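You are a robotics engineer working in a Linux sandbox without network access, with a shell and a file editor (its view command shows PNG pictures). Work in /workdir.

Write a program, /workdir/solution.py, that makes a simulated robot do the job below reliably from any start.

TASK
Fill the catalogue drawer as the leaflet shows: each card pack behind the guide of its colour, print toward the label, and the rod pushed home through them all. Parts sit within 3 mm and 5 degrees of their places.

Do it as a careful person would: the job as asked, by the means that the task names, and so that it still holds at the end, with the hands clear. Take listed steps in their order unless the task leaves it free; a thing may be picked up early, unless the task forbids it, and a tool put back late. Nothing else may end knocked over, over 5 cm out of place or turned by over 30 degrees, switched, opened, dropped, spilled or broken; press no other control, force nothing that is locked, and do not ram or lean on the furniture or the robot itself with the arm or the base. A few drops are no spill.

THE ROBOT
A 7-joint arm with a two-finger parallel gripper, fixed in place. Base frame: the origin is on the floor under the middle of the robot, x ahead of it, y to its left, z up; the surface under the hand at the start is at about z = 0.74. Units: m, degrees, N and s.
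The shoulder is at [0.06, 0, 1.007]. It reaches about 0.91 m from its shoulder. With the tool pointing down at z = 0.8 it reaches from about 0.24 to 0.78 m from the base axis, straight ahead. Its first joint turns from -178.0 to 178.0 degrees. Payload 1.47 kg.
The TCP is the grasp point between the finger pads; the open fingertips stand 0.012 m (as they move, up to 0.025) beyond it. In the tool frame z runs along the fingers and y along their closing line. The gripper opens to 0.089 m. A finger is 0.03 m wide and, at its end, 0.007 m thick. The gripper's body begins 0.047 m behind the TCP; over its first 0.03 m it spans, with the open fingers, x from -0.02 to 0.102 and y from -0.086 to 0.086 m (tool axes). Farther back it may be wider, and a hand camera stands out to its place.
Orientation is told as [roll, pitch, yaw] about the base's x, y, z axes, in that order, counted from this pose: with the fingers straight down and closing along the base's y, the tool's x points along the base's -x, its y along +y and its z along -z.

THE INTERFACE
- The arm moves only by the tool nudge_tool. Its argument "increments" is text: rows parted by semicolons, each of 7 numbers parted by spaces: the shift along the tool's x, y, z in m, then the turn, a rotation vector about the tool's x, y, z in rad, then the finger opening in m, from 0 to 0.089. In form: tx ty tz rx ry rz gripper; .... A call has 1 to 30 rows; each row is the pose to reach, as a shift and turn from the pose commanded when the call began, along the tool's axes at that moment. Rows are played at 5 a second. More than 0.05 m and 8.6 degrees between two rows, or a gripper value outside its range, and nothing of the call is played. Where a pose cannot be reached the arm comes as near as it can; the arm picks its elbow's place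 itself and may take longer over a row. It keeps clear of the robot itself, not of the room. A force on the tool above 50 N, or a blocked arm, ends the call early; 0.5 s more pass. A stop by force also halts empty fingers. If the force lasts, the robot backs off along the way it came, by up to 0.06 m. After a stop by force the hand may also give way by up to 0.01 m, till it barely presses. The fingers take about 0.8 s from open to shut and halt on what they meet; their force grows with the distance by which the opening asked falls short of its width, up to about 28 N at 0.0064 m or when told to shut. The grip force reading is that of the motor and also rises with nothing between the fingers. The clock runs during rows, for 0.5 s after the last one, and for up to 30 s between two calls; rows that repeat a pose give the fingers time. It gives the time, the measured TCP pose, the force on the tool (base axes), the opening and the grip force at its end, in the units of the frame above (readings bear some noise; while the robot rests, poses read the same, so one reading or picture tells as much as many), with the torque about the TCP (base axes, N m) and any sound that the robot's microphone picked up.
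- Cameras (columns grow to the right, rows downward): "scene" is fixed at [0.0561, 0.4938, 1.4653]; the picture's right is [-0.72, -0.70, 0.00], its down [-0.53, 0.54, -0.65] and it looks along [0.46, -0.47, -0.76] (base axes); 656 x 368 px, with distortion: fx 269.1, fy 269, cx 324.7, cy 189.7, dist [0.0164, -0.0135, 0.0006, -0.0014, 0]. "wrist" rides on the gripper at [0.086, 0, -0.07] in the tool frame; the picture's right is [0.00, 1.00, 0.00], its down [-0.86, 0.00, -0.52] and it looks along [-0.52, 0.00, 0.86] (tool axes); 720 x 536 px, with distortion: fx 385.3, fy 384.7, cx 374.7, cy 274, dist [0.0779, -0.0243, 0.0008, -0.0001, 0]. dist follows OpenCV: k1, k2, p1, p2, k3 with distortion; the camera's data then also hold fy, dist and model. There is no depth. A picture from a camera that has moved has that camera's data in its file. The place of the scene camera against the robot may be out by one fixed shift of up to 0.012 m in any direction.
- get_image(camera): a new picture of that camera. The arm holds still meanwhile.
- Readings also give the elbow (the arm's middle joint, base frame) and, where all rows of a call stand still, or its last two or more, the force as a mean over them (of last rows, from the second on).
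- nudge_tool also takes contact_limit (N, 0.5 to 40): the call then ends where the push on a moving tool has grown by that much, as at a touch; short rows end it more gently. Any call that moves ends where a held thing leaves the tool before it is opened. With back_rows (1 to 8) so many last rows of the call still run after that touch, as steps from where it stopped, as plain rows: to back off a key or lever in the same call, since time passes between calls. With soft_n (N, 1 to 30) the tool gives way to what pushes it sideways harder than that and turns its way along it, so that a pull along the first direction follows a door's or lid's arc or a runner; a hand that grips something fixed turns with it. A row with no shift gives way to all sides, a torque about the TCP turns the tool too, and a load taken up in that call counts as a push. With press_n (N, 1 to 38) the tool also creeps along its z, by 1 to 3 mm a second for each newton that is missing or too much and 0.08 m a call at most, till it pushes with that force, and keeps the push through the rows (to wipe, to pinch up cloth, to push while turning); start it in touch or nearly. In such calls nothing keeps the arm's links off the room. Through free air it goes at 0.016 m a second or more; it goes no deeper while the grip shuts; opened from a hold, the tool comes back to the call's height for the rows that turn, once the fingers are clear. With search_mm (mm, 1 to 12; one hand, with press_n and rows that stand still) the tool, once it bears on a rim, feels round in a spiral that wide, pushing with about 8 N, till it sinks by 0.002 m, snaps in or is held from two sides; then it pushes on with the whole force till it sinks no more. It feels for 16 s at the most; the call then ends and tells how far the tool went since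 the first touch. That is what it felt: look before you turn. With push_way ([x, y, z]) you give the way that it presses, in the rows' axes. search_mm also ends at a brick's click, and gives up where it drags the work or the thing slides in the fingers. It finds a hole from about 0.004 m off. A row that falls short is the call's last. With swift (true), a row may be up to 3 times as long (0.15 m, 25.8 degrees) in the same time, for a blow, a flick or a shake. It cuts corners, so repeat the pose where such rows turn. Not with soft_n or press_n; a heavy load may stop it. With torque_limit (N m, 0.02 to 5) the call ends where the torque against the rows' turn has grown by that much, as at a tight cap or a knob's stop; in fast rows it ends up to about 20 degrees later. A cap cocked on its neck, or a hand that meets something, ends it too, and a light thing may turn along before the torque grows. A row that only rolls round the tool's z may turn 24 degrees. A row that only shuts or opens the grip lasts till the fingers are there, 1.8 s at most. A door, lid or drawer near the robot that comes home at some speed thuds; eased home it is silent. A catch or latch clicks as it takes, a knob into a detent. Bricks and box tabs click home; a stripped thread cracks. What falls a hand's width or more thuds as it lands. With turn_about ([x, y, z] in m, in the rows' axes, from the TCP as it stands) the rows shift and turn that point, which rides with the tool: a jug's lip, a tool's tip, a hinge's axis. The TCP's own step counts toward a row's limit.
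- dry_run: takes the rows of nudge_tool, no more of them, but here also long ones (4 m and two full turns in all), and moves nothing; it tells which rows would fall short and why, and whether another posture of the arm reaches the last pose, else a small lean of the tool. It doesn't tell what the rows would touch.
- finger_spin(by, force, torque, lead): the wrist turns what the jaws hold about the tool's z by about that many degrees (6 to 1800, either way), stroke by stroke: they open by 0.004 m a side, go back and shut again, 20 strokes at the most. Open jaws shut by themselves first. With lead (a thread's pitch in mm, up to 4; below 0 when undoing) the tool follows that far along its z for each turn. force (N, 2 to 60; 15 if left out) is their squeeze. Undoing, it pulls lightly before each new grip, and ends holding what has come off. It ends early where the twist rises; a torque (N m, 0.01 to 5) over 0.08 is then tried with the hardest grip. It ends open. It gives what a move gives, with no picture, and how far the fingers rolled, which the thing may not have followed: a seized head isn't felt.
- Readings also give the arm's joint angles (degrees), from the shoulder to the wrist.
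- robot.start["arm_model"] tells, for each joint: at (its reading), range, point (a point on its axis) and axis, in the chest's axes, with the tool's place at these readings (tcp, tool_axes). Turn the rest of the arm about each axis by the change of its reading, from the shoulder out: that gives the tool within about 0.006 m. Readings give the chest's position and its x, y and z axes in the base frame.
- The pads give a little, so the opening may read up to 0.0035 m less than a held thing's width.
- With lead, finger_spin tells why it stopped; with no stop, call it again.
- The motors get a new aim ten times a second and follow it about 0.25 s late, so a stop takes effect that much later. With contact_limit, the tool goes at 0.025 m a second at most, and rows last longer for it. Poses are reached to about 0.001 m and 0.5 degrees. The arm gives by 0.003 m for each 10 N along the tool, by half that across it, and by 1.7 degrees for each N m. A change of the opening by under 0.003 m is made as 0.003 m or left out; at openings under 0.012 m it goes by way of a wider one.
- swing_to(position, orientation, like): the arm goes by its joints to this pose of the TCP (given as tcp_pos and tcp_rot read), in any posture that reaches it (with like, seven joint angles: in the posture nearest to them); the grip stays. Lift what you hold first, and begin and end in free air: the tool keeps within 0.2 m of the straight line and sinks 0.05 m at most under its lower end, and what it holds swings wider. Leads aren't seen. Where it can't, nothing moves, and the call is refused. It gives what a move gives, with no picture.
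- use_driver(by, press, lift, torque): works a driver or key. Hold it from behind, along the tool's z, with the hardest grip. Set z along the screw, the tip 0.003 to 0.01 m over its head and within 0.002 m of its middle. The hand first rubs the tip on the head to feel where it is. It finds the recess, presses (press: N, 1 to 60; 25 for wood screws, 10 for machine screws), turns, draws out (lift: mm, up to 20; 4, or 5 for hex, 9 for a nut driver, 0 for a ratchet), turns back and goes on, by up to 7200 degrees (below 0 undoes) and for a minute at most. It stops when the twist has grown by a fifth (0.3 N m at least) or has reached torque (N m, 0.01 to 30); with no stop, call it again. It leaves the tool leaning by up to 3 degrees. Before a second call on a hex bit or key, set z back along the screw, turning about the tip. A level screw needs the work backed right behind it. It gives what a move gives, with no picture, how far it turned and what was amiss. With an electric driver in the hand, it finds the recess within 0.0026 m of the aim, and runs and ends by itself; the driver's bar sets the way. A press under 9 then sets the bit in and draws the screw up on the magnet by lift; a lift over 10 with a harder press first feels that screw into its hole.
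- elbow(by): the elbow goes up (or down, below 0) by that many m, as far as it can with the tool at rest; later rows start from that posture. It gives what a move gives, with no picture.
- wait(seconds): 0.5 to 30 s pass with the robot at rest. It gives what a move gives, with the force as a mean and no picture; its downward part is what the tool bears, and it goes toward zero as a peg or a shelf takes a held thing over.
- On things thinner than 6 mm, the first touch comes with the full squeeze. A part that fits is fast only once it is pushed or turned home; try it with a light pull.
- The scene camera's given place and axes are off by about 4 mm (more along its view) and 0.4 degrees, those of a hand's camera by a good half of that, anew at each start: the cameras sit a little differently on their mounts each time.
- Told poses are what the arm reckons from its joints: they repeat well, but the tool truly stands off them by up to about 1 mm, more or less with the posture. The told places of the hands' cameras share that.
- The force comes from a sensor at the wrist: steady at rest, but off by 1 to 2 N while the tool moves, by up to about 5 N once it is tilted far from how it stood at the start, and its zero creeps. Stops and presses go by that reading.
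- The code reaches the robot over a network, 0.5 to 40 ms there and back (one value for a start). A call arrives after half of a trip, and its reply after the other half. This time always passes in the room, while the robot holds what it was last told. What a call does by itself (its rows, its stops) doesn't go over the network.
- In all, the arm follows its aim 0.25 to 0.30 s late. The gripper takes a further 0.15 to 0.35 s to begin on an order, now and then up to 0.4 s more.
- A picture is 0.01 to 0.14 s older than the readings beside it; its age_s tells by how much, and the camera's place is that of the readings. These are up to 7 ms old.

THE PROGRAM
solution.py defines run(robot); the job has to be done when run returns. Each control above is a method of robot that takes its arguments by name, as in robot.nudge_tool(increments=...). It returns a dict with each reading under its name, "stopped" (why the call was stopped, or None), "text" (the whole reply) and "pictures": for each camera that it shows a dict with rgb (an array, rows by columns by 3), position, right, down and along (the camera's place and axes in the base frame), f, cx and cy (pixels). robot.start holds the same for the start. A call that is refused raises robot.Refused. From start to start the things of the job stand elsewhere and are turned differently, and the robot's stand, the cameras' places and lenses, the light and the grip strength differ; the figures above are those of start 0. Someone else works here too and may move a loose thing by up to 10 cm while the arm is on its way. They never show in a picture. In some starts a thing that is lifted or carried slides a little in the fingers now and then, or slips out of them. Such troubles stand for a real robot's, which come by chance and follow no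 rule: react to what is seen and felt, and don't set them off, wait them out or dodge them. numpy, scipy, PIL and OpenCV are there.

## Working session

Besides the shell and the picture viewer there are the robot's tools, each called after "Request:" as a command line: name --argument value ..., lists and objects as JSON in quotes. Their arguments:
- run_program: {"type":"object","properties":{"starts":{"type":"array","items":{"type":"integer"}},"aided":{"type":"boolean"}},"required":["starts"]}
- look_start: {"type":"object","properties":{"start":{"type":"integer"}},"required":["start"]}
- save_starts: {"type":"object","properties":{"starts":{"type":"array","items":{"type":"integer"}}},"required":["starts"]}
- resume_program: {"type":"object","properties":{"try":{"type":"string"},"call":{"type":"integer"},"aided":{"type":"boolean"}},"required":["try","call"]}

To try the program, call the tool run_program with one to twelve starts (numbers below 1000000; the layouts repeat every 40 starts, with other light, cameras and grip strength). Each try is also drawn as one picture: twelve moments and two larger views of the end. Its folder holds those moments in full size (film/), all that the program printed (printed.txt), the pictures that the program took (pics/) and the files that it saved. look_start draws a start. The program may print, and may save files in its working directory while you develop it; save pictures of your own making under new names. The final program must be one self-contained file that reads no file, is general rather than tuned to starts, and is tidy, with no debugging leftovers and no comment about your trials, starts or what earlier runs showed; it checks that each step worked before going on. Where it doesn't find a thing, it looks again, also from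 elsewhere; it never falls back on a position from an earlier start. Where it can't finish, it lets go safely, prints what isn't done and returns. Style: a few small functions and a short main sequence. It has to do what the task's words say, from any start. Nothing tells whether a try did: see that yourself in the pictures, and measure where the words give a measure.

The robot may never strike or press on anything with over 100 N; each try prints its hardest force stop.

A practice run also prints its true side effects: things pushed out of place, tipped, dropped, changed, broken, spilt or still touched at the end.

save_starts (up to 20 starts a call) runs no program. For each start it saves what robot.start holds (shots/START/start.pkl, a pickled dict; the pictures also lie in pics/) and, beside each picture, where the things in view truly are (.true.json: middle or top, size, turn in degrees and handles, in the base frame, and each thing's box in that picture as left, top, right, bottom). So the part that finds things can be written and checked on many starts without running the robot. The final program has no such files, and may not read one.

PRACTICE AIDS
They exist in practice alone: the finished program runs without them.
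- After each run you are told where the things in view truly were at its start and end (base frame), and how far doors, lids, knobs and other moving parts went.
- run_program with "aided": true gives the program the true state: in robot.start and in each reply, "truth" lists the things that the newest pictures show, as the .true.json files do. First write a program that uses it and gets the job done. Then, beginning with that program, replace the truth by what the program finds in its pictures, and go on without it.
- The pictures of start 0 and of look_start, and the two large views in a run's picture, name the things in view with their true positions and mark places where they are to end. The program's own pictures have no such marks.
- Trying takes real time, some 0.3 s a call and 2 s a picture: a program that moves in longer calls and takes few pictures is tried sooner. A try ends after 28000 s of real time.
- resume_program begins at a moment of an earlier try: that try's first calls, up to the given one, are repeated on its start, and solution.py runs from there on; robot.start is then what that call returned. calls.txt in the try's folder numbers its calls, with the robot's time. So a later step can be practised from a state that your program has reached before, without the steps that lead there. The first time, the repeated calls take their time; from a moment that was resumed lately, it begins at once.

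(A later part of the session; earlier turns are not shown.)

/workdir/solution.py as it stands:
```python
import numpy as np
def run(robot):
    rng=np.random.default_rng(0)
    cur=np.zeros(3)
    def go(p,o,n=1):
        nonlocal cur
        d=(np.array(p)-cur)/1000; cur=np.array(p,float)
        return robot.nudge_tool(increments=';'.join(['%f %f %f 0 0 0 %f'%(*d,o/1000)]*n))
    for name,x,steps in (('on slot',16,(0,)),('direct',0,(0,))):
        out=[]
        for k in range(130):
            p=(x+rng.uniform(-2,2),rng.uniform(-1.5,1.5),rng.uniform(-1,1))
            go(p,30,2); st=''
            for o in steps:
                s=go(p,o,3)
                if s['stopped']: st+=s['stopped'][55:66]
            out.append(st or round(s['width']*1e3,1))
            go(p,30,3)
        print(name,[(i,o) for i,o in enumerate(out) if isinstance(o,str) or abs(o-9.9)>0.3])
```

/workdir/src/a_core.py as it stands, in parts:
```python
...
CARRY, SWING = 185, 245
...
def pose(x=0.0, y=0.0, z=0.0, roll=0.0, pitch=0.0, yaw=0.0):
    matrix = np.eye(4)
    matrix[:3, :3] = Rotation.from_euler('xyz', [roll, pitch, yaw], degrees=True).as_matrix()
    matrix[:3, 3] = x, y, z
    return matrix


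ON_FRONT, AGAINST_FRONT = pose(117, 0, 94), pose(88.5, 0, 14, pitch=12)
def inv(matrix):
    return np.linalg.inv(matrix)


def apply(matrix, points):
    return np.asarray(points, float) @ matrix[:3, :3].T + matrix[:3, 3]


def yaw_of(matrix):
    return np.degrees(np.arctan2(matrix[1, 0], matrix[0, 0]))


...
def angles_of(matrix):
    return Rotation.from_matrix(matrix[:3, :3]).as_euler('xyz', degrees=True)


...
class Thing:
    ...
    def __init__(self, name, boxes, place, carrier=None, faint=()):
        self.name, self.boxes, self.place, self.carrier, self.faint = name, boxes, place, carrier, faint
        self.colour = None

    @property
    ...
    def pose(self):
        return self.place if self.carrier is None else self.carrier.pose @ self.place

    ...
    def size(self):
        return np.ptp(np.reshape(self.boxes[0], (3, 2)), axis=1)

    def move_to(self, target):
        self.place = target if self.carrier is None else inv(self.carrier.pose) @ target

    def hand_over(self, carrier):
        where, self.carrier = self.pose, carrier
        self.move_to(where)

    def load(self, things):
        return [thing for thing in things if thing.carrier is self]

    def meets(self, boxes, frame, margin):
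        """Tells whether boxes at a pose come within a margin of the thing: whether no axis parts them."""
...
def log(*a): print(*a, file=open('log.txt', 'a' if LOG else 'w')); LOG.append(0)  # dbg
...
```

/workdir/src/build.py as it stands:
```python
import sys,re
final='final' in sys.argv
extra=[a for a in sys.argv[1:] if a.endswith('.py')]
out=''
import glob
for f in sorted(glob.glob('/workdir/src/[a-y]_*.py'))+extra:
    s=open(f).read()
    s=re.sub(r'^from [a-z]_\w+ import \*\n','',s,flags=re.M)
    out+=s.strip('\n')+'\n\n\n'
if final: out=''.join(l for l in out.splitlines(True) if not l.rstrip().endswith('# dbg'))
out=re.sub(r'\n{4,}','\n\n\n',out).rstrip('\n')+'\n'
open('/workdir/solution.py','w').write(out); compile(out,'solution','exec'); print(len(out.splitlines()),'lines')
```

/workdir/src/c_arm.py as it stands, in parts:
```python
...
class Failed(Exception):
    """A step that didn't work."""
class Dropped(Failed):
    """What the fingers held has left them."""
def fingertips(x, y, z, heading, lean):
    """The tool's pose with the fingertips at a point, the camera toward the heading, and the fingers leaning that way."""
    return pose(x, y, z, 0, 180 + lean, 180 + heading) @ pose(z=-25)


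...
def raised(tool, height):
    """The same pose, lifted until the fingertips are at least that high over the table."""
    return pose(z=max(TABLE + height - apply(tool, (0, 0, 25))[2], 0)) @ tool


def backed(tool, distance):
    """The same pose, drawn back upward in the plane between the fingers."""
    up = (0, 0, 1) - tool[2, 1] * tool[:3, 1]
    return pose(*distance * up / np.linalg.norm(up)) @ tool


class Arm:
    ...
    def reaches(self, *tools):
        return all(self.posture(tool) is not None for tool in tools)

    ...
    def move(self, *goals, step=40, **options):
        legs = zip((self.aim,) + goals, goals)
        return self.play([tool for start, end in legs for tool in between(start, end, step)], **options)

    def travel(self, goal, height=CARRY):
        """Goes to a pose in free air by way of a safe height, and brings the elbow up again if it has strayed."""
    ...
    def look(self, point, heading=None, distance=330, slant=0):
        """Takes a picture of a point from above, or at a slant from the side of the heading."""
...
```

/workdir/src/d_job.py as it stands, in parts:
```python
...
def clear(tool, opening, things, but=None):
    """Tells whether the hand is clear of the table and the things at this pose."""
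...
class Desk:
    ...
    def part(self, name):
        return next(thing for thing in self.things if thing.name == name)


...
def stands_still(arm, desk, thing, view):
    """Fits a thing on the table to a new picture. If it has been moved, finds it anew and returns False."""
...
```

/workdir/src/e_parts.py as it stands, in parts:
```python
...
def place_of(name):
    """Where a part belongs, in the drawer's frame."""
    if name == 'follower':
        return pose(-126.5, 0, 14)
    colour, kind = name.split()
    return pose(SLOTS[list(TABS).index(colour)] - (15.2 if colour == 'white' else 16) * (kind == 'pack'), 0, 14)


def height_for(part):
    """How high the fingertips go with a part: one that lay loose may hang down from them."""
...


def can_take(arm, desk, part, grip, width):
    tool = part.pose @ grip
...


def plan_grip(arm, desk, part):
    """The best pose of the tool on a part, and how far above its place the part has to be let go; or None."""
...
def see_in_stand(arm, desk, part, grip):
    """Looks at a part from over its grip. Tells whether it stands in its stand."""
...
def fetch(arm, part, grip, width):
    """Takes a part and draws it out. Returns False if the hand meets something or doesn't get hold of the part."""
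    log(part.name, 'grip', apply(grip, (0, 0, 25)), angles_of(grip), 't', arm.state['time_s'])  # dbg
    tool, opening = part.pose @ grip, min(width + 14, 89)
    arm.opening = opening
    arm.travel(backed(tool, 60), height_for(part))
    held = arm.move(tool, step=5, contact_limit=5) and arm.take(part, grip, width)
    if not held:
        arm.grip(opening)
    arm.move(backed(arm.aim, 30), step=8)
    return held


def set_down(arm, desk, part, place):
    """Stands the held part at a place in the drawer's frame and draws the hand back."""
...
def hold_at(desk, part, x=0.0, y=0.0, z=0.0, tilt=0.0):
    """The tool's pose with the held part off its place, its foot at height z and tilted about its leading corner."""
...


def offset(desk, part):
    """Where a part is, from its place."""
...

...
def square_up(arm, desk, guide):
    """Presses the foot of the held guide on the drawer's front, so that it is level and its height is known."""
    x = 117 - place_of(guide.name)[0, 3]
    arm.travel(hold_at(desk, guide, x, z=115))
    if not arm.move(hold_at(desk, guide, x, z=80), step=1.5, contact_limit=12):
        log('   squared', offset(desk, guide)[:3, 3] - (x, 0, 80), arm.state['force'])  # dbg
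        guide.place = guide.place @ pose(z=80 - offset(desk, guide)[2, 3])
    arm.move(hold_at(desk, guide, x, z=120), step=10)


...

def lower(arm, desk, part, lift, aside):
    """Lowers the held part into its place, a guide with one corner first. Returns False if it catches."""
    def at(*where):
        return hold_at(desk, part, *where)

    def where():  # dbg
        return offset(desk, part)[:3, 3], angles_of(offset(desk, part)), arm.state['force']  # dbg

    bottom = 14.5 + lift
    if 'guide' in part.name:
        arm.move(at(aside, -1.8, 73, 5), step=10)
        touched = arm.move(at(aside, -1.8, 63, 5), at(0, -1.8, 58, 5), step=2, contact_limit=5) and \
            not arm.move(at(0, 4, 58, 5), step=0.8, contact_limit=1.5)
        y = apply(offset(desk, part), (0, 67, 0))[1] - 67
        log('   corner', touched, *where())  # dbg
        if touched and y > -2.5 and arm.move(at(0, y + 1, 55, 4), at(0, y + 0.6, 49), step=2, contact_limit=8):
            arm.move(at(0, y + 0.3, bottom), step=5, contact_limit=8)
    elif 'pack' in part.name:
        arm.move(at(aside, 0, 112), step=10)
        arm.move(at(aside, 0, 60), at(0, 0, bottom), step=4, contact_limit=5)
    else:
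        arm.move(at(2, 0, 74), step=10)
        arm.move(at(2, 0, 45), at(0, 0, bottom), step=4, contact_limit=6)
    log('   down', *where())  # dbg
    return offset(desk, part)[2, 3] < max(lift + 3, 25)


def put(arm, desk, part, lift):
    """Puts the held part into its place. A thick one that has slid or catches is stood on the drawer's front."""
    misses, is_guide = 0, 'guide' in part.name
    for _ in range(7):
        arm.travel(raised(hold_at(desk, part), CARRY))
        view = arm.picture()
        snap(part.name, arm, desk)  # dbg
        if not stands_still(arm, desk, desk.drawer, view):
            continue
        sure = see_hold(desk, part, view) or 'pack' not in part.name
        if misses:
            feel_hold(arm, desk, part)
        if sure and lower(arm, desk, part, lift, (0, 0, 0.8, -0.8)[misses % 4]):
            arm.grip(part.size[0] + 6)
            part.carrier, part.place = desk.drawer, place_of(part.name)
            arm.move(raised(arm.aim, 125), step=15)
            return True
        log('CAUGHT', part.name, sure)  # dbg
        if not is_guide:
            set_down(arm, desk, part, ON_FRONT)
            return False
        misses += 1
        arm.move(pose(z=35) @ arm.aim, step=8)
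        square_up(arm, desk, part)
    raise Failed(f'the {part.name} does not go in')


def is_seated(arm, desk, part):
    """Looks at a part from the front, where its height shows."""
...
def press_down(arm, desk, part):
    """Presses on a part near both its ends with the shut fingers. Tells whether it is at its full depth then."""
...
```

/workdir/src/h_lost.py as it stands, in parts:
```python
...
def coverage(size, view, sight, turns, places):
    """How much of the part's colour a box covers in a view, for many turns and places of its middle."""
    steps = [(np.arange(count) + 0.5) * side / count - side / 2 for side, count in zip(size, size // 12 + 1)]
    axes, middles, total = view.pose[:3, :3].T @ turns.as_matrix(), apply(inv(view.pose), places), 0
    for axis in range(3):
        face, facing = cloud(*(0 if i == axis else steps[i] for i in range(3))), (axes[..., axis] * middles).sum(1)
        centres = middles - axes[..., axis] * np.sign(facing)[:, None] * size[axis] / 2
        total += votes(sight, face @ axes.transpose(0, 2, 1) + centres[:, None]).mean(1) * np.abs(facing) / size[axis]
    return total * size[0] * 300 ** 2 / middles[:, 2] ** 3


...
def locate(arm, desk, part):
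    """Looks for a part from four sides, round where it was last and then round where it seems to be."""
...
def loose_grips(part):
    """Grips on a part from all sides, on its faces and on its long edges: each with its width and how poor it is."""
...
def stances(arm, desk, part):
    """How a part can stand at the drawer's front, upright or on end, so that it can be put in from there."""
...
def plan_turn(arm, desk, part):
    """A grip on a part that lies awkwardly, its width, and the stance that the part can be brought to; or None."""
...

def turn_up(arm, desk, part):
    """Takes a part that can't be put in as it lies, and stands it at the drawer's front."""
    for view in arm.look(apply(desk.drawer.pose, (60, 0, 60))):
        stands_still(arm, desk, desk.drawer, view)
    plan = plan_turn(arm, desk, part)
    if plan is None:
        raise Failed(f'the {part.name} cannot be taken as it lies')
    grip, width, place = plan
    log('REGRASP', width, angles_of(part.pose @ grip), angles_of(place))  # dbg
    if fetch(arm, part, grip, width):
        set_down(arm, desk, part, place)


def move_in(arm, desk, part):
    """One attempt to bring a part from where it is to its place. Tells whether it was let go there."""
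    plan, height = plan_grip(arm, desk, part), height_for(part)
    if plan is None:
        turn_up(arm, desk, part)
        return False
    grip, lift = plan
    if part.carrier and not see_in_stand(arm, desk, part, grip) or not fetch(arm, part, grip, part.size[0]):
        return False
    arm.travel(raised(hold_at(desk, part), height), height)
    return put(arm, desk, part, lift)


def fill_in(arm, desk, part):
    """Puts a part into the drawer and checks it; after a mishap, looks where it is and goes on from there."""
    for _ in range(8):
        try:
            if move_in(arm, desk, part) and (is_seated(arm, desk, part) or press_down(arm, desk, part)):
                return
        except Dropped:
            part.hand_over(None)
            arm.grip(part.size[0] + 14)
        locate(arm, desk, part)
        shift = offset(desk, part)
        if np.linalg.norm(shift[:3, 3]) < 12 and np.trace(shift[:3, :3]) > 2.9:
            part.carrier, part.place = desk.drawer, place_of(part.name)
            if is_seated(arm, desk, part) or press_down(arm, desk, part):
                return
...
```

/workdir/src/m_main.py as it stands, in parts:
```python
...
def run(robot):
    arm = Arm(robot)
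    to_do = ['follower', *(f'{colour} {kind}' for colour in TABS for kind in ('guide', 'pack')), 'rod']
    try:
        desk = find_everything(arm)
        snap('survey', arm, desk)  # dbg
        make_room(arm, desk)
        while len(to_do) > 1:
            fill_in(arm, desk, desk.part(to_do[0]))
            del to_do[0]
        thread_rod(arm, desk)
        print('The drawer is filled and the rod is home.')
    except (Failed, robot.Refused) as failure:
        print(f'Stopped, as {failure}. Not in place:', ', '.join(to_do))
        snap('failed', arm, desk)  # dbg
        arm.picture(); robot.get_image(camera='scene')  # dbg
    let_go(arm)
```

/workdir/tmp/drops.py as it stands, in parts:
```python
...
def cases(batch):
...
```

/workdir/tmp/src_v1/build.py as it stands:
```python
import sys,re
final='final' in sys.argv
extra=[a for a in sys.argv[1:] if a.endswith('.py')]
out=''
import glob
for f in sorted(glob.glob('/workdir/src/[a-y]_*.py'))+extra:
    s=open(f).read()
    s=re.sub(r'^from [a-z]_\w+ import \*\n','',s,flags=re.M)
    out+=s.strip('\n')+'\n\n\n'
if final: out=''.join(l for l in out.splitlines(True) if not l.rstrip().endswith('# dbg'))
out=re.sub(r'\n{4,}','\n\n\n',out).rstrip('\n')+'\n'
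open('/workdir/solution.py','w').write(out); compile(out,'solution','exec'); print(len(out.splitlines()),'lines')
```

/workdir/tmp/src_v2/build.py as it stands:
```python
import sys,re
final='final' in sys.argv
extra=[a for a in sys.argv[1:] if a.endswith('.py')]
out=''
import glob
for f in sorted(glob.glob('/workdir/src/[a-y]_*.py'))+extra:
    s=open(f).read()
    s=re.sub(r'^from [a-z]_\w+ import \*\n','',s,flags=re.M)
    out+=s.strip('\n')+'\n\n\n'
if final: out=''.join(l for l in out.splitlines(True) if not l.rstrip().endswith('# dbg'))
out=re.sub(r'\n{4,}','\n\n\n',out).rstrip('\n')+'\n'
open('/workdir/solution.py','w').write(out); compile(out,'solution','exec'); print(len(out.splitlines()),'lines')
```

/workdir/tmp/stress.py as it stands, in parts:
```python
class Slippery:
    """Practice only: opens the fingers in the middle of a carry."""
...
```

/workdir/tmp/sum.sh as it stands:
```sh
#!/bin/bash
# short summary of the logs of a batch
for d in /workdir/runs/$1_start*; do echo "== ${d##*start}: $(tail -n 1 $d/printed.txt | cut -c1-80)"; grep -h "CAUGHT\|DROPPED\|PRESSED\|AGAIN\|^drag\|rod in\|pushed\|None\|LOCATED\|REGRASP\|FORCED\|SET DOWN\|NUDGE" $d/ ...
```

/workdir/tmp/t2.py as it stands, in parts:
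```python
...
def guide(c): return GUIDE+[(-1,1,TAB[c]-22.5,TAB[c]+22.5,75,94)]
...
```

```bash
cd /workdir/src && python - <<'E'
import re
def sub(f,a,b,n=1):
    s=open(f).read(); assert s.count(a)>=1,(f,a); open(f,'w').write(s.replace(a,b) if n==0 else s.replace(a,b,n))
sub('a_core.py',"        self.colour = None\n","        self.colour, self.misses = None, 0\n")
sub('h_lost.py',"return total * size[0] * 300 ** 2 / middles[:, 2] ** 3","return total * size[0] * 300 ** 2 / middles[:, 2] ** 3 * (middles[:, 2] > 120)")
# tighter opening
sub('e_parts.py',"""    return tool[2, 2] < -0.5 and clear(tool, width + 4, desk.things, part) and \\
        all(clear(backed(tool, distance), min(width + 14, 89), desk.things) for distance in (0, 20, 45)) and \\""","""    return tool[2, 2] < -0.5 and clear(tool, width + 4, desk.things, part) and \\
        all(clear(backed(tool, distance), width + 10, desk.things) for distance in (0, 20, 45)) and \\""")
sub('e_parts.py',"tool, opening = part.pose @ grip, min(width + 14, 89)","tool, opening = part.pose @ grip, width + 10")
sub('e_parts.py','''    """Presses the foot of the held guide on the drawer's front, so that it is level and its height is known."""
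    x = 117 - place_of(guide.name)[0, 3]
    arm.travel(hold_at(desk, guide, x, z=115))
    if not arm.move(hold_at(desk, guide, x, z=80), step=1.5, contact_limit=12):
        log('   squared', offset(desk, guide)[:3, 3] - (x, 0, 80), arm.state['force'])  # dbg
        guide.place = guide.place @ pose(z=80 - offset(desk, guide)[2, 3])
    arm.move(hold_at(desk, guide, x, z=120), step=10)
''','''    """Lets the held guide settle on the drawer's front between the loosened fingers, and grips it anew."""
    x = 117 - place_of(guide.name)[0, 3]
    arm.travel(hold_at(desk, guide, x, z=125))
    arm.move(hold_at(desk, guide, x, z=90), step=2, contact_limit=3)
    log('   squared', offset(desk, guide)[:3, 3] - (x, 0, 80), arm.state['force'])  # dbg
    arm.grip(6)
    arm.move(hold_at(desk, guide, x, z=94), step=3)
    arm.grip(0)
    if not arm.held:
        raise Dropped('a guide slipped out of the fingers')
    arm.move(hold_at(desk, guide, x, z=120), step=10)
''')
sub('e_parts.py','def lower(arm, desk, part, lift, aside):','def lower(arm, desk, part, lift):')
sub('e_parts.py',"    bottom = 14.5 + lift\n","    bottom, aside = 14.5 + lift, (0, 0, 0.8, -0.8)[part.misses % 4]\n")
sub('e_parts.py',"arm.move(at(aside, 0, 60), at(0, 0, bottom), step=4, contact_limit=5)","arm.move(at(aside, 0, 102), at(1.2, 0, 96), at(1.2, 0, 85), at(0, 0, bottom), step=4, contact_limit=5)")
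sub('e_parts.py','''    misses, is_guide = 0, 'guide' in part.name
    for _ in range(7):''','''    is_guide = 'guide' in part.name
    for _ in range(8):''')
sub('e_parts.py',"        if misses:\n","        if is_guide and part.misses:\n")
sub('e_parts.py',"lower(arm, desk, part, lift, (0, 0, 0.8, -0.8)[misses % 4])","lower(arm, desk, part, lift)")
sub('e_parts.py',"""        if not is_guide:
            set_down(arm, desk, part, ON_FRONT)
            return False
        misses += 1
""","""        part.misses += 1
        if not is_guide:
            set_down(arm, desk, part, ON_FRONT)
            return False
""")
s=open('h_lost.py').read()
s=s[:s.index('def turn_up')]+'''def turn_up(arm, desk, part):
    """Takes a part that can't be put in as it lies, and stands it at the drawer's front. False if there is no way."""
    for view in arm.look(apply(desk.drawer.pose, (60, 0, 60))):
        stands_still(arm, desk, desk.drawer, view)
    plan = plan_turn(arm, desk, part)
    if plan:
        grip, width, place = plan
        log('REGRASP', width, angles_of(part.pose @ grip), angles_of(place))  # dbg
        if fetch(arm, part, grip, width):
            set_down(arm, desk, part, place)
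    return plan is not None


def nudge(arm, desk, part):
    """Draws a part a little way into the open, with the shut fingertips on its upper face."""
    others = [thing for thing in desk.things if thing is not part and thing not in desk.stands]
    upper = np.argmax(np.abs(part.pose[2, :3]))
    face = np.eye(3)[upper] * np.sign(part.pose[2, upper]) * part.size / 2
    point = apply(part.pose, face + (0, 0, part.size[2] / 2))
    ways = [np.degrees(np.arctan2(*part.pose[1::-1, axis])) + turn for axis in {0, 1, 2} - {upper} for turn in (0, 180)]

    def crowding(way):
        return sum(thing.meets(part.boxes, pose(*apply(pose(yaw=way), (distance, 0, 0))) @ part.pose, margin) / distance
                   for thing in others for distance in (15, 45, 130) for margin in (-2, 15))

    for way, lean, turn in itertools.product(sorted(ways, key=crowding), (0, 15, 30), (0, 90, 180, 270)):
        tool = fingertips(*point + (0, 0, 8), way + turn, lean)
        end = pose(*apply(pose(yaw=way), (45, 0, 0))) @ tool
        if all(clear(place, 0, others) and arm.reaches(place, raised(place, CARRY)) for place in (tool, end)):
            log('NUDGE', part.name, point, round(way), lean, turn)  # dbg
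            arm.opening = 0
            arm.travel(pose(z=20) @ tool)
            if not arm.move(pose(z=-20) @ tool, step=3, contact_limit=2):
                arm.move(end @ inv(tool) @ arm.aim, step=1.6, press_n=3)
                log('   nudged', (arm.pose - end)[:3, 3], arm.state['force'], arm.state['text'].splitlines()[-1])  # dbg
            arm.aim = arm.pose
            arm.move(pose(z=40) @ arm.aim, step=10)
            return


def move_in(arm, desk, part, grip, lift):
    """One attempt to bring a part from where it is to its place. Tells whether it was let go there."""
    height = height_for(part)
    if part.carrier and not see_in_stand(arm, desk, part, grip) or not fetch(arm, part, grip, part.size[0]):
        return False
    arm.travel(raised(hold_at(desk, part), height), height)
    return put(arm, desk, part, lift)


def fill_in(arm, desk, part):
    """Puts a part into the drawer and checks it; after a mishap, looks where it is and goes on from there.

    Returns False if the part has to wait until its neighbours are out of the way."""
    nudged = False
    for attempt in range(12):
        if attempt or part.carrier is None:
            locate(arm, desk, part)
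        shift = offset(desk, part)
        try:
            if np.linalg.norm(shift[:3, 3]) < 12 and np.trace(shift[:3, :3]) > 2.9:
                part.carrier, part.place = desk.drawer, place_of(part.name)
            elif plan := plan_grip(arm, desk, part):
                move_in(arm, desk, part, *plan)
            elif part.carrier is None and not turn_up(arm, desk, part):
                if nudged:
                    return False
                nudge(arm, desk, part)
                nudged = True
        except Dropped:
            part.hand_over(None)
            arm.grip(part.size[0] + 14)
        if part.carrier is desk.drawer and (is_seated(arm, desk, part) or press_down(arm, desk, part)):
            return True
    raise Failed(f'the {part.name} does not go in')
'''
open('h_lost.py','w').write(s)
sub('m_main.py',"""        while len(to_do) > 1:
            fill_in(arm, desk, desk.part(to_do[0]))
            del to_do[0]
        thread_rod""","""        for name in 4 * to_do[:-1]:
            if name in to_do and fill_in(arm, desk, desk.part(name)):
                to_do.remove(name)
        if len(to_do) > 1:
            raise Failed('a part cannot be taken as it lies')
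        thread_rod""")
E
cd ../tmp && timeout 560 python t29.py 5 6 7 15 17 18 19 20 30 2>&1 | tail
```

```text
5 purple pack NONE 0 3
15 follower NONE 0 4
6 red guide NONE 10 1
7 orange pack NONE 0 3
17 blue pack NONE 0 4
18 white guide NONE 0 1
20 green guide NONE 18 1
19 yellow pack NONE 0 4
30 green guide NONE 0 2
```

```bash
cd /workdir/src && python - <<'E'
def sub(f,a,b,n=1):
    s=open(f).read(); assert s.count(a)>=1,(f,a); open(f,'w').write(s.replace(a,b) if n==0 else s.replace(a,b,n))
sub('h_lost.py',"""            elif part.carrier is None and not turn_up(arm, desk, part):
""","""            elif part.carrier:
                return False
            elif not turn_up(arm, desk, part):
""")
E
cd ../tmp && cat > t32.py <<'E'
from drops import *
from h_lost import *
GT=pickle.load(open('gt.pkl','rb')); SEL=list(map(int,sys.argv[1:]))
class R: pass
for n,(run,name,k,desk,V,t) in enumerate(cases('022')):
    if n not in SEL: continue
    rb=R(); rb.start=pickle.load(open(f'/workdir/shots/{run[9:]}/start.pkl','rb')); arm=Arm(rb)
    part=desk.part(name); part.carrier=None; part.move_to(GT[n])
    others = [thing for thing in desk.things if thing is not part]
    grips = [grip for grip in loose_grips(part) if can_take(arm, desk, part, *grip[:2])]
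    S=stances(arm,desk,part); print(n,[angles_of(p).round() for p in S], desk.drawer.pose[:3,3].round(), yaw_of(desk.drawer.pose))
    seen=set()
    for g,w,poor in grips:
        key=tuple(angles_of(g).round())
        if key in seen: continue
        seen.add(key)
        for p in S:
            tool=desk.drawer.pose@p@g
            print('  ',w,apply(g,(0,0,25)).round(),key,'pick tilt',round(np.degrees(np.arccos(-(part.pose@g)[2,2]))),'tilt',round(np.degrees(np.arccos(-tool[2,2]))),clear(tool,min(w+12,89),others),arm.reaches(tool),arm.reaches(raised(tool,SWING)),'camera up',round(tool[2,0],1))
E
python t32.py 6 20 | sed 's/np.float64//g'
```

```text
6 [array([-90., -12., 180.])] [574. -55. 740.] -84.38027147922973
   75 [ 6. -2. 38.] ((-90.0), (0.0), (-105.0)) pick tilt 15 tilt 117 False False True camera up 0.9
   75 [ 0. -4. 38.] ((-90.0), (-0.0), (-120.0)) pick tilt 29 tilt 132 False False True camera up 0.7
   75 [10. 25. 37.] ((-90.0), (0.0), (-90.0)) pick tilt 1 tilt 102 False False True camera up 1.0
20 [array([-90., -12., 180.])] [570. -52. 740.] -101.89635958609784
   75 [  2. -21.  38.] ((90.0), (0.0), (120.0)) pick tilt 34 tilt 72 False True True camera up -1.0
   75 [ -3. -20.  38.] ((90.0), (-0.0), (135.0)) pick tilt 47 tilt 57 False True True camera up -0.8
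   75 [  2. -21.  38.] ((-90.0), (0.0), (-60.0)) pick tilt 34 tilt 72 False True True camera up 1.0
```

```bash
cd /workdir/tmp && cat > x7.py <<'E'
real_run = run
def run(robot):
    robot = Slippery(robot, int(robot.start['tcp_pos'][0] * 1e4) + SEED)
    rng = robot.rng
    real = globals()['fetch']
    def forced(arm, part, grip, width):
        held = real(arm, part, grip, width)
        if held and part.name in todo:
            todo.remove(part.name); robot.left = int(rng.integers(*ROWS)); log('FORCED', part.name, robot.left)
        return held
    globals()['fetch'] = forced
    names = ['follower'] + [f'{colour} {kind}' for colour in TABS for kind in ('guide', 'pack')]
    todo = [n for n in names if rng.random() < CHANCE(n)]
    real_run(robot)
E
cat > cfg.py <<'E'
SEED, ROWS = 0, (2, 7)
CHANCE = lambda n: 0.5 * ('pack' in n)
E
cd ../src && python build.py ../tmp/stress.py ../tmp/cfg.py ../tmp/x7.py
```

```text
1476 lines
```

Request:
run_program --starts '[0,13,20,27,31,34]'

```text
start 0: the program ran to its end; ended at 872 s after 510 calls; force stops 0; side effects: none; picture: runs/031_start0/film.png
truly, at the start (base frame, m): catalogue drawer middle [0.497, -0.048, 0.787], turned -79.0 degrees; guide card middle [0.443, -0.403, 0.793], turned -83.0 degrees; card pack middle [0.532, 0.324, 0.783], turned -85.0 degrees; guide card middle [0.456, -0.51, 0.793], turned -83.0 degrees; card pack middle [0.33, 0.364, 0.783], turned -88.0 degrees; guide card middle [0.43, -0.295, 0.793], turned -83.0 degrees; card pack middle [0.337, 0.196, 0.783], turned -88.0 degrees; guide card middle [0.447, -0.438, 0.793], turned -83.0 degrees; card pack middle [0.537, 0.268, 0.783], turned -85.0 degrees; guide card middle [0.434, -0.331, 0.793],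 turned -83.0 degrees; card pack middle [0.334, 0.252, 0.783], turned -88.0 degrees; guide card middle [0.451, -0.474, 0.793], turned -83.0 degrees; card pack middle [0.527, 0.379, 0.783], turned -85.0 degrees; guide card middle [0.439, -0.367, 0.793], turned -83.0 degrees; card pack middle [0.332, 0.308, 0.783], turned -88.0 degrees; follower block middle [0.543, 0.212, 0.785], turned -85.0 degrees
truly, at the end (base frame, m): catalogue drawer middle [0.498, -0.048, 0.787], turned -79.0 degrees; guide card middle [0.516, -0.148, 0.801], turned -79.0 degrees; card pack middle [0.514, -0.13, 0.791], turned -79.0 degrees; guide card middle [0.511, -0.117, 0.801], turned -79.0 degrees; card pack middle [0.508, -0.101, 0.791], turned -79.0 degrees; guide card middle [0.505, -0.085, 0.801], turned -79.0 degrees; card pack middle [0.502, -0.069, 0.791], turned -79.0 degrees; guide card middle [0.499, -0.053, 0.801], turned -79.0 degrees; card pack middle [0.496, -0.037, 0.791], turned -79.0 degrees; guide card middle [0.493, -0.022, 0.801], turned -79.0 degrees; card pack middle [0.489, -0.006, 0.791], turned -80.0 degrees; guide card middle [0.487, 0.01, 0.801], turned -79.0 degrees; card pack middle [0.484, 0.027, 0.791], turned -79.0 degrees; guide card middle [0.481, 0.04, 0.801], turned -79.0 degrees; card pack middle [0.479, 0.055, 0.791], turned -79.0 degrees; follower block middle [0.473, 0.075, 0.793], turned -80.0 degrees
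The drawer is filled and the rod is home.

start 13: the program ran to its end; ended at 903 s after 443 calls; force stops 0; side effects: none; picture: runs/031_start13/film.png
truly, at the start (base frame, m): catalogue drawer middle [0.576, -0.085, 0.787], turned -80.0 degrees; guide card middle [0.425, -0.422, 0.793], turned -106.0 degrees; card pack middle [0.598, 0.259, 0.783], turned -60.0 degrees; guide card middle [0.396, -0.526, 0.793], turned -106.0 degrees; card pack middle [0.389, 0.331, 0.783], turned -91.0 degrees; guide card middle [0.455, -0.318, 0.793], turned -106.0 degrees; card pack middle [0.388, 0.163, 0.783], turned -91.0 degrees; guide card middle [0.415, -0.456, 0.793], turned -106.0 degrees; card pack middle [0.626, 0.211, 0.783], turned -60.0 degrees; guide card middle [0.445, -0.353, 0.793], turned -106.0 degrees; card pack middle [0.388, 0.219, 0.783], turned -91.0 degrees; guide card middle [0.405, -0.491, 0.793], turned -106.0 degrees; card pack middle [0.569, 0.307, 0.783], turned -60.0 degrees; guide card middle [0.435, -0.387, 0.793], turned -106.0 degrees; card pack middle [0.389, 0.275, 0.783], turned -91.0 degrees; follower block middle [0.654, 0.162, 0.785], turned -60.0 degrees
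truly, at the end (base frame, m): catalogue drawer middle [0.576, -0.085, 0.787], turned -80.0 degrees; guide card middle [0.425, -0.422, 0.793], turned -106.0 degrees; card pack middle [0.598, 0.259, 0.783], turned -60.0 degrees; guide card middle [0.395, -0.526, 0.793], turned -106.0 degrees; card pack middle [0.391, 0.331, 0.783], turned -90.0 degrees; guide card middle [0.455, -0.318, 0.793], turned -106.0 degrees; card pack middle [0.388, 0.163, 0.783], turned -91.0 degrees; guide card middle [0.415, -0.457, 0.793], turned -106.0 degrees; card pack middle [0.626, 0.211, 0.783], turned -60.0 degrees; guide card middle [0.445, -0.353, 0.793], turned -106.0 degrees; card pack middle [0.388, 0.219, 0.783], turned -90.0 degrees; guide card middle [0.565, -0.027, 0.801], turned -80.0 degrees; card pack middle [0.534, 0.335, 0.765], turned 120.0 degrees; guide card middle [0.559, 0.004, 0.801], turned -80.0 degrees; card pack middle [0.558, 0.018, 0.791], turned -80.0 degrees; follower block middle [0.554, 0.04, 0.793], turned -80.0 degrees
Stopped, as the purple pack does not go in. Not in place: purple pack, orange guide, orange pack, blue guide, blue pack, yellow guide, yellow pack, green guide, green pack, red guide, red pack, rod

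start 20: the program ran to its end; ended at 298 s after 177 calls; force stops 0; side effects: none; picture: runs/031_start20/film.png
truly, at the start (base frame, m): catalogue drawer middle [0.574, -0.055, 0.787], turned -84.0 degrees; guide card middle [0.521, -0.375, 0.793], turned -72.0 degrees; card pack middle [0.592, 0.325, 0.783], turned -69.0 degrees; guide card middle [0.554, -0.478, 0.793], turned -72.0 degrees; card pack middle [0.381, 0.362, 0.783], turned -81.0 degrees; guide card middle [0.488, -0.272, 0.793], turned -72.0 degrees; card pack middle [0.406, 0.196, 0.783], turned -81.0 degrees; guide card middle [0.532, -0.409, 0.793], turned -72.0 degrees; card pack middle [0.612, 0.273, 0.783], turned -69.0 degrees; guide card middle [0.499, -0.306, 0.793], turned -72.0 degrees; card pack middle [0.398, 0.252, 0.783], turned -81.0 degrees; guide card middle [0.543, -0.444, 0.793], turned -72.0 degrees; card pack middle [0.573, 0.378, 0.783], turned -69.0 degrees; guide card middle [0.51, -0.341, 0.793], turned -72.0 degrees; card pack middle [0.389, 0.307, 0.783], turned -81.0 degrees; follower block middle [0.632, 0.22, 0.785], turned -69.0 degrees
truly, at the end (base frame, m): catalogue drawer middle [0.575, -0.055, 0.787], turned -78.0 degrees; guide card middle [0.521, -0.376, 0.793], turned -72.0 degrees; card pack middle [0.592, 0.325, 0.783], turned -69.0 degrees; guide card middle [0.554, -0.479, 0.793], turned -72.0 degrees; card pack middle [0.381, 0.362, 0.783], turned -81.0 degrees; guide card middle [0.488, -0.273, 0.793], turned -72.0 degrees; card pack middle [0.406, 0.196, 0.783], turned -80.0 degrees; guide card middle [0.532, -0.41, 0.793], turned -72.0 degrees; card pack middle [0.612, 0.273, 0.783], turned -69.0 degrees;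 guide card middle [0.499, -0.307, 0.793], turned -72.0 degrees; card pack middle [0.398, 0.252, 0.783], turned -81.0 degrees; guide card middle [0.543, -0.444, 0.793], turned -72.0 degrees; card pack middle [0.573, 0.378, 0.783], turned -69.0 degrees; guide card middle [0.556, 0.033, 0.801], turned -78.0 degrees; card pack middle [0.484, 0.159, 0.777], turned -79.0 degrees; follower block middle [0.55, 0.069, 0.793], turned -78.0 degrees
Stopped, as the white pack has fallen and was not found again. Not in place: white pack, purple guide, purple pack, orange guide, orange pack, blue guide, blue pack, yellow guide, yellow pack, green guide, green pack, red guide, red pack, rod

start 27: the program ran to its end; ended at 791 s after 442 calls; force stops 0; side effects: none; picture: runs/031_start27/film.png
truly, at the start (base frame, m): catalogue drawer middle [0.532, 0.006, 0.787], turned -85.0 degrees; guide card middle [0.416, -0.317, 0.793], turned -85.0 degrees; card pack middle [0.608, 0.347, 0.783], turned -98.0 degrees; guide card middle [0.425, -0.425, 0.793], turned -85.0 degrees; card pack middle [0.389, 0.42, 0.783], turned -92.0 degrees; guide card middle [0.407, -0.209, 0.793], turned -85.0 degrees; card pack middle [0.384, 0.252, 0.783], turned -92.0 degrees; guide card middle [0.419, -0.353, 0.793], turned -85.0 degrees; card pack middle [0.6, 0.291, 0.783], turned -98.0 degrees; guide card middle [0.41, -0.245, 0.793], turned -85.0 degrees; card pack middle [0.385, 0.308, 0.783], turned -92.0 degrees; guide card middle [0.422, -0.389, 0.793], turned -85.0 degrees; card pack middle [0.615, 0.402, 0.783], turned -98.0 degrees; guide card middle [0.413, -0.281, 0.793], turned -85.0 degrees; card pack middle [0.387, 0.364, 0.783], turned -92.0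 degrees; follower block middle [0.593, 0.236, 0.785], turned -98.0 degrees
truly, at the end (base frame, m): catalogue drawer middle [0.533, 0.006, 0.787], turned -85.0 degrees; guide card middle [0.416, -0.317, 0.793], turned -85.0 degrees; card pack middle [0.608, 0.347, 0.783], turned -98.0 degrees; guide card middle [0.425, -0.424, 0.793], turned -85.0 degrees; card pack middle [0.389, 0.42, 0.783], turned -92.0 degrees; guide card middle [0.406, -0.209, 0.793], turned -85.0 degrees; card pack middle [0.383, 0.252, 0.783], turned -91.0 degrees; guide card middle [0.419, -0.353, 0.793], turned -85.0 degrees; card pack middle [0.6, 0.291, 0.783], turned -98.0 degrees; guide card middle [0.409, -0.245, 0.793], turned -85.0 degrees; card pack middle [0.385, 0.308, 0.783], turned -92.0 degrees; guide card middle [0.422, -0.388, 0.793], turned -85.0 degrees; card pack middle [0.615, 0.402, 0.783], turned -98.0 degrees; guide card middle [0.525, 0.095, 0.801], turned -85.0 degrees; card pack middle [0.543, -0.111, 0.871], turned -85.0 degrees; follower block middle [0.523, 0.117, 0.793], turned -85.0 degrees
Stopped, as the white pack does not go in. Not in place: white pack, purple guide, purple pack, orange guide, orange pack, blue guide, blue pack, yellow guide, yellow pack, green guide, green pack, red guide, red pack, rod

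start 31: the program ran to its end; ended at 553 s after 319 calls; force stops 0; side effects: none; picture: runs/031_start31/film.png
truly, at the start (base frame, m): catalogue drawer middle [0.541, -0.002, 0.787], turned -98.0 degrees; guide card middle [0.385, -0.35, 0.793], turned -75.0 degrees; card pack middle [0.552, 0.337, 0.783], turned -86.0 degrees; guide card middle [0.412, -0.455, 0.793], turned -75.0 degrees; card pack middle [0.358, 0.444, 0.783], turned -91.0 degrees; guide card middle [0.357, -0.246, 0.793], turned -75.0 degrees; card pack middle [0.354, 0.276, 0.783], turned -91.0 degrees; guide card middle [0.394, -0.385, 0.793], turned -75.0 degrees; card pack middle [0.556, 0.281, 0.783], turned -86.0 degrees; guide card middle [0.366, -0.281, 0.793], turned -75.0 degrees; card pack middle [0.355, 0.332, 0.783], turned -91.0 degrees; guide card middle [0.403, -0.42, 0.793], turned -75.0 degrees; card pack middle [0.549, 0.393, 0.783], turned -86.0 degrees; guide card middle [0.376, -0.315, 0.793], turned -75.0 degrees; card pack middle [0.357, 0.388, 0.783], turned -91.0 degrees; follower block middle [0.559, 0.225, 0.785], turned -86.0 degrees
truly, at the end (base frame, m): catalogue drawer middle [0.54, -0.003, 0.787], turned -92.0 degrees; guide card middle [0.385, -0.35, 0.793], turned -75.0 degrees; card pack middle [0.552, 0.337, 0.783], turned -86.0 degrees; guide card middle [0.412, -0.455, 0.793], turned -75.0 degrees; card pack middle [0.358, 0.444, 0.783], turned -92.0 degrees; guide card middle [0.357, -0.246, 0.793], turned -75.0 degrees; card pack middle [0.355, 0.276, 0.783], turned -92.0 degrees; guide card middle [0.519, -0.193, 0.741], turned 148.0 degrees; card pack middle [0.556, 0.281, 0.783], turned -86.0 degrees; guide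 card middle [0.541, 0.024, 0.801], turned -92.0 degrees; card pack middle [0.541, 0.04, 0.791], turned -92.0 degrees; guide card middle [0.542, 0.056, 0.801], turned -92.0 degrees; card pack middle [0.542, 0.073, 0.791], turned -91.0 degrees; guide card middle [0.513, -0.049, 0.786], turned -2.0 degrees; card pack middle [0.544, 0.103, 0.791], turned -93.0 degrees; follower block middle [0.544, 0.125, 0.793], turned -92.0 degrees
Stopped, as the arm could not get there. Not in place: white guide, blue guide, blue pack, yellow guide, yellow pack, green guide, green pack, red guide, red pack, rod

start 34: the program ran to its end; ended at 1598 s after 823 calls; force stops 0; side effects: cc pack1 on the floor; picture: runs/031_start34/film.png
truly, at the start (base frame, m): catalogue drawer middle [0.516, -0.091, 0.787], turned -95.0 degrees; guide card middle [0.347, -0.439, 0.793], turned -91.0 degrees; card pack middle [0.59, 0.284, 0.783], turned -113.0 degrees; guide card middle [0.346, -0.547, 0.793], turned -91.0 degrees; card pack middle [0.354, 0.323, 0.783], turned -97.0 degrees; guide card middle [0.349, -0.331, 0.793], turned -91.0 degrees; card pack middle [0.334, 0.156, 0.783], turned -97.0 degrees; guide card middle [0.347, -0.475, 0.793], turned -91.0 degrees; card pack middle [0.569, 0.232, 0.783], turned -113.0 degrees; guide card middle [0.348, -0.367, 0.793], turned -91.0 degrees; card pack middle [0.341, 0.212, 0.783], turned -97.0 degrees; guide card middle [0.346, -0.511, 0.793], turned -91.0 degrees; card pack middle [0.612, 0.335, 0.783], turned -113.0 degrees; guide card middle [0.348, -0.403, 0.793], turned -91.0 degrees; card pack middle [0.347, 0.267, 0.783], turned -97.0 degrees; follower block middle [0.547, 0.18, 0.785], turned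 -113.0 degrees
truly, at the end (base frame, m): catalogue drawer middle [0.516, -0.091, 0.787], turned -95.0 degrees; guide card middle [0.507, -0.192, 0.801], turned -95.0 degrees; card pack middle [0.56, 0.112, 0.752], turned 75.0 degrees; guide card middle [0.51, -0.16, 0.801], turned -95.0 degrees; card pack middle [0.395, 0.433, 0.012], turned 98.0 degrees; guide card middle [0.513, -0.129, 0.801], turned -95.0 degrees; card pack middle [0.515, -0.113, 0.791], turned -95.0 degrees; guide card middle [0.515, -0.097, 0.801], turned -95.0 degrees; card pack middle [0.518, -0.08, 0.791], turned -95.0 degrees; guide card middle [0.519, -0.065, 0.801], turned -95.0 degrees; card pack middle [0.52, -0.047, 0.791], turned -95.0 degrees; guide card middle [0.521, -0.033, 0.801], turned -95.0 degrees; card pack middle [0.522, -0.018, 0.791], turned -95.0 degrees; guide card middle [0.524, -0.002, 0.801], turned -95.0 degrees; card pack middle [0.361, 0.29, 0.77], turned -162.0 degrees; follower block middle [0.527, 0.035, 0.793], turned -95.0 degrees
Stopped, as the green pack has fallen and was not found again. Not in place: white pack, green pack, red pack, rod
```

```bash
cd /workdir; tmp/sum.sh 031 120 45
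```

```text
== 0: The drawer is filled and the rod is home.
PRESSED follower [-0.5 -0.5 -0.4]
FORCED white pack 4
DROPPED forced release [423.5 150.9 949.8] 196.2 chest position
LOCATED white pack 0.97 0.31 [386.9 224.  758.1] [  0.3   0.  -92.3]
LOCATED white pack 0.93 0.32 [386.9 224.1 758.4] [  0.2  -0.1 -92.3]
FORCED red pack 3
DROPPED forced release [569.4 176.7 949.6] 676.3 chest position
LOCATED red pack 0.9 0.76 [553.1 276.4 769.4] [ 44.4  89.5 -46. ]
REGRASP 75.0 [179.6  29.6  -0.7] [90.  0.  0.]
SET DOWN red pack [0.3 0.5 0.6] [-1.2, 1.7, -0.3]
LOCATED red pack 0.86 0.74 [ 556.  -153.7  897.2] [ 90.   0. -79.]
   rod in [-23.7  -0.7  23.4] [0.2, 0.2, 0.2] [-0.02, 0.05, 0.01]
   pushed 272.1 [1.9, -3.5, 0.1]
== 13: Stopped, as the purple pack does not go in. Not in place: purple pack, orange gu
FORCED white pack 5
DROPPED forced release [515.2  83.2 949.6] 170.7 chest position
LOCATED white pack 0.92 0.25 [446.7 191.9 757.8] [ -0.   -0.1 -88.8]
LOCATED white pack 0.89 0.32 [446.8 191.6 757.5] [ -0.   -0.1 -88.8]
FORCED purple pack 3
DROPPED forced release [565.9 148.1 950.1] 304.5 chest position
LOCATED purple pack 0.39 0.46 [514.9 371.5 743.4] [  1.9  50.4 -61.5]
LOCATED purple pack 0.85 0.65 [549.8 303.1 776.7] [177.3 -70.9 119.6]
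REGRASP 75.0 [158.1 -29.1  37.8] [-90.   0. 180.]
LOCATED purple pack 0.9 0.58 [549.9 303.  776.4] [177.2 -70.9 119.8]
REGRASP 75.0 [158.1 -29.1  37.9] [-90.   0. 180.]
LOCATED purple pack 0.85 0.59 [549.9 303.1 776.4] [177.2 -70.9 119.8]
REGRASP 75.0 [158.  -29.1  37.9] [-90.   0. 180.]
LOCATED purple pack 0.9 0.59 [549.8 303.2 776.3] [177.4 -70.9 119.6]
REGRASP 75.0 [158.1 -29.   37.9] [-90.   0. 180.]
LOCATED purple pack 0.88 0.59 [549.9 303.1 776.4] [177.6 -70.9 119.4]
REGRASP 75.0 [158.1 -29.   37.9] [-90.   0. 180.]
LOCATED purple pack 0.9 0.59 [550.  303.  776.6] [177.4 -70.8 119.6]
REGRASP 75.0 [158.  -29.   37.9] [-90.   0. 180.]
LOCATED purple pack 0.88 0.59 [549.9 303.3 776.6] [177.3 -70.8 119.6]
REGRASP 75.0 [158.  -29.1  37.9] [-90.   0. 180.]
LOCATED purple pack 0.9 0.59 [549.7 303.  776.8] [177.  -70.8 119.9]
REGRASP 75.0 [158.  -29.2  37.9] [-90.   0. 180.]
LOCATED purple pack 0.87 0.59 [549.9 303.1 776.8] [177.3 -70.8 119.6]
REGRASP 75.0 [157.9 -29.   37.9] [-90.   0. 180.]
LOCATED purple pack 0.87 0.59 [549.8 303.1 776.8] [177.3 -70.8 119.6]
REGRASP 75.0 [158.  -29.1  37.9] [-90.   0. 180.]
LOCATED purple pack 0.88 0.58 [550.  303.1 776.8] [177.4 -70.9 119.6]
REGRASP 75.0 [158.  -29.   37.9] [-90.   0. 180.]
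== 20: Stopped, as the white pack has fallen and was not found again. Not in place: whi
drag drawer drawer [-0.2 -0.1] 6 [180.   0.  -0.]
AGAIN drawer 0.77 [0.3 0.8] 0.1
FORCED white pack 6
DROPPED forced release [533.8  79.9 949.8] 203.2 chest position
LOCATED white pack 0.94 0.38 [483.9 158.2 739.7] [ -0.   -0.1 -79.3]
LOCATED white pack 0.37 0.32 [483.4 164.1 823.1] [-177.6   55.7  103.7]
LOCATED white pack 0.47 0.3 [481.9 170.4 802.7] [176.5  88.6  97.2]
LOCATED white pack 0.45 0.3 [482.  169.8 802.5] [  1.8  88.4 -77.5]
== 27: Stopped, as the white pack does not go in. Not in place: white pack, purple guid
FORCED white pack 6
DROPPED forced release [506.6 142.8 949.9] 179.8 chest position
LOCATED white pack 0.99 0.58 [441.1 216.5 772.7] [-42.9  57.5 -85. ]
REGRASP 75.0 [155.2 -19.7  61.6] [-90.   0. 180.]
SET DOWN white pack [-0.  -0.1 -0.9] [-0.6, 0.0, 0.3]
LOCATED white pack 0.89 0.81 [ 581.4 -106.9  896.3] [-90.   -0.2  95.7]
CAUGHT white pack True
SET DOWN white pack [-0.6  0.   0.7] [-0.7, 0.6, -0.4]
LOCATED white pack 0.86 0.8 [ 543.  -109.4  833.7] [  0.1   0.1 -84.6]
CAUGHT white pack True
SET DOWN white pack [-1.4 -0.2  0.3] [-0.3, 0.2, -1.8]
LOCATED white pack 0.83 0.81 [ 542.6 -110.8  833.6] [ -0.    0.1 -84.7]
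CAUGHT white pack True
SET DOWN white pack [-0.3 -0.5  0.1] [0.1, 0.2, -1.7]
LOCATED white pack 0.84 0.8 [ 543.1 -111.6  833.5] [  0.    0.1 -84.9]
CAUGHT white pack True
SET DOWN white pack [-0.7  0.   0.4] [0.1, 0.3, -0.3]
LOCATED white pack 0.84 0.8 [ 542.7 -111.2  833.5] [  0.    0.1 -84.9]
CAUGHT white pack True
SET DOWN white pack [-0.2 -0.3  0.2] [-0.1, 0.5, 0.0]
LOCATED white pack 0.84 0.81 [ 542.6 -111.1  833.6] [  0.   0. -85.]
CAUGHT white pack True
SET DOWN white pack [ 0.4 -0.2  0.3] [0.2, 0.1, -1.7]
LOCATED white pack 0.83 0.81 [ 543.6 -110.8  833.5] [  0.    0.1 -84.8]
CAUGHT white pack True
SET DOWN white pack [-1.  -0.6  0.6] [-0.3, 0.4, -0.2]
LOCATED white pack 0.84 0.81 [ 542.9 -111.3  833.7] [  0.    0.1 -84.7]
CAUGHT white pack True
SET DOWN white pack [-0.4  0.2  0.7] [-0.1, 0.3, -1.6]
LOCATED white pack 0.84 0.81 [ 543.3 -110.9  833.5] [  0.    0.  -84.6]
CAUGHT white pack True
SET DOWN white pack [-0.1  0.   0.4] [0.3, 0.5, -1.8]
LOCATED white pack 0.84 0.8 [ 543.5 -110.8  833.7] [  0.1   0.1 -84.8]
CAUGHT white pack True
SET DOWN white pack [-0.3 -0.1  0.1] [0.3, 0.3, -1.7]
== 31: Stopped, as the arm could not get there. Not in place: white guide, blue guide, 
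drag drawer drawer [0.1 0. ] 6 [180.   0. 180.]
AGAIN drawer 0.78 [ 0.3 -1.3] -0.2
CAUGHT white guide True
LOCATED white guide 0.86 0.63 [525.7 -98.1 782.6] [-89.3 -66.4  -2.6]
NUDGE white guide [527.4 -60.7 783.7] 88 0 0
LOCATED white guide 0.84 0.63 [525.5 -96.8 784.3] [-92.9 -66.2   1.3]
FORCED orange pack 3
DROPPED forced release [393.3 203.3 949.9] 436.8 chest position
LOCATED orange pack 0.86 0.51 [374.4 282.6 821.3] [ -0.1   0.2 -93.3]
LOCATED orange pack 0.9 0.36 [374.4 282.3 821.3] [ -0.1   0.1 -93.3]
CAUGHT blue guide True
== 34: Stopped, as the green pack has fallen and was not found again. Not in place: whi
FORCED white pack 2
DROPPED forced release [413.2 172.  950.1] 183.4 chest position
LOCATED white pack 0.97 0.63 [360.4 253.9 763.3] [   9.9  -55.2 -104.3]
LOCATED white pack 0.83 0.45 [360.2 253.9 763.1] [   9.9  -55.3 -104.2]
NUDGE white pack [359.8 278.3 794. ] 174 0 0
LOCATED white pack 0.8 0.46 [358.2 254.9 762.8] [  10.1  -55.7 -103.6]
FORCED blue pack 3
DROPPED forced release [583.8  65.3 949.7] 502.3 chest position
LOCATED blue pack 0.93 0.55 [580.8 160.9 758.1] [  -0.2    0.1 -101.5]
LOCATED blue pack 0.89 0.49 [581.  160.8 757.8] [  -0.     0.  -101.6]
FORCED yellow pack 3
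DROPPED forced release [413.3  36.8 950. ] 638.1 chest position
LOCATED yellow pack 0.96 0.77 [376.   95.9 770.2] [-75.8 -89.8 -19.7]
LOCATED yellow pack 0.89 0.82 [376.   95.7 769.8] [-98.9 -89.9   3.4]
REGRASP 75.0 [180.  -44.9  -5.5] [-90.   0. 180.]
SET DOWN yellow pack [ 0.4 -0.4  3.6] [1.7, 1.2, -0.2]
LOCATED yellow pack 0.95 0.68 [ 529.2 -310.6  751.9] [-47.9 -89.7  36.3]
LOCATED yellow pack 0.91 0.8 [ 529.4 -310.3  751.9] [ -7.3 -89.7  -4.3]
REGRASP 75.0 [-179.6  -45.    78.1] [-90.   0. 180.]
SET DOWN yellow pack [ 0.1 -0.1 -0. ] [1.8, 1.4, 0.0]
LOCATED yellow pack 0.91 0.84 [ 540.9 -209.9  896.7] [-89.9  -0.1  84.6]
CAUGHT yellow pack True
SET DOWN yellow pack [-0.2 -0.4  1.6] [0.9, 0.0, -1.9]
LOCATED yellow pack 0.9 0.79 [ 504.8 -207.   834.6] [ -0.1   0.1 -95.7]
FORCED red pack 5
DROPPED forced release [590.6  43.5 950.2] 1033.6 chest position
LOCATED red pack 0.91 0.6 [584.7 127.7 752. ] [ -62.9   89.8 -164.9]
NUDGE red pack [577.   91.  764.1] 78 0 0
LOCATED red pack 0.97 0.61 [590.8 142.1 751.4] [  -8.7   89.4 -112.9]
LOCATED white pack 0.84 0.57 [358.3 255.2 762.9] [  10.1  -55.5 -103.6]
NUDGE white pack [357.5 279.7 793.6] 269 0 0
LOCATED white pack 0.81 0.56 [358.  255.2 762.7] [  10.1  -55.6 -103.7]
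LOCATED red pack 0.92 0.61 [590.9 142.2 751.8] [ -19.7   89.7 -124. ]
NUDGE red pack [581.7 105.9 764. ] 166 0 0
LOCATED red pack 0.86 0.6 [567.9 148.4 751.7] [  -5.2   89.8 -109.9]
LOCATED white pack 0.82 0.56 [358.  255.3 762.5] [  10.1  -55.4 -103.8]
NUDGE white pack [357.2 279.8 793.3] 268 0 0
LOCATED white pack 0.89 0.57 [358.2 254.7 763.4] [   9.4  -57.5 -102.6]
AGAIN pack stand 0.54 [-0.3  0.2] 0.1
AGAIN pack stand 0.53 [10.6  0.2] 0.1
AGAIN pack stand 0.68 [-15.4   0.3] -0.1
AGAIN pack stand 0.57 [-0.5 -0.2] 0.0
LOCATED green pack 0.83 0.35 [352.3 320.1 751.5] [  0.1 -24.3 -96.7]
FORCED green pack 2
DROPPED forced release [ 324.6  331.1 1007.6] 1503.4 chest axes: [[
```

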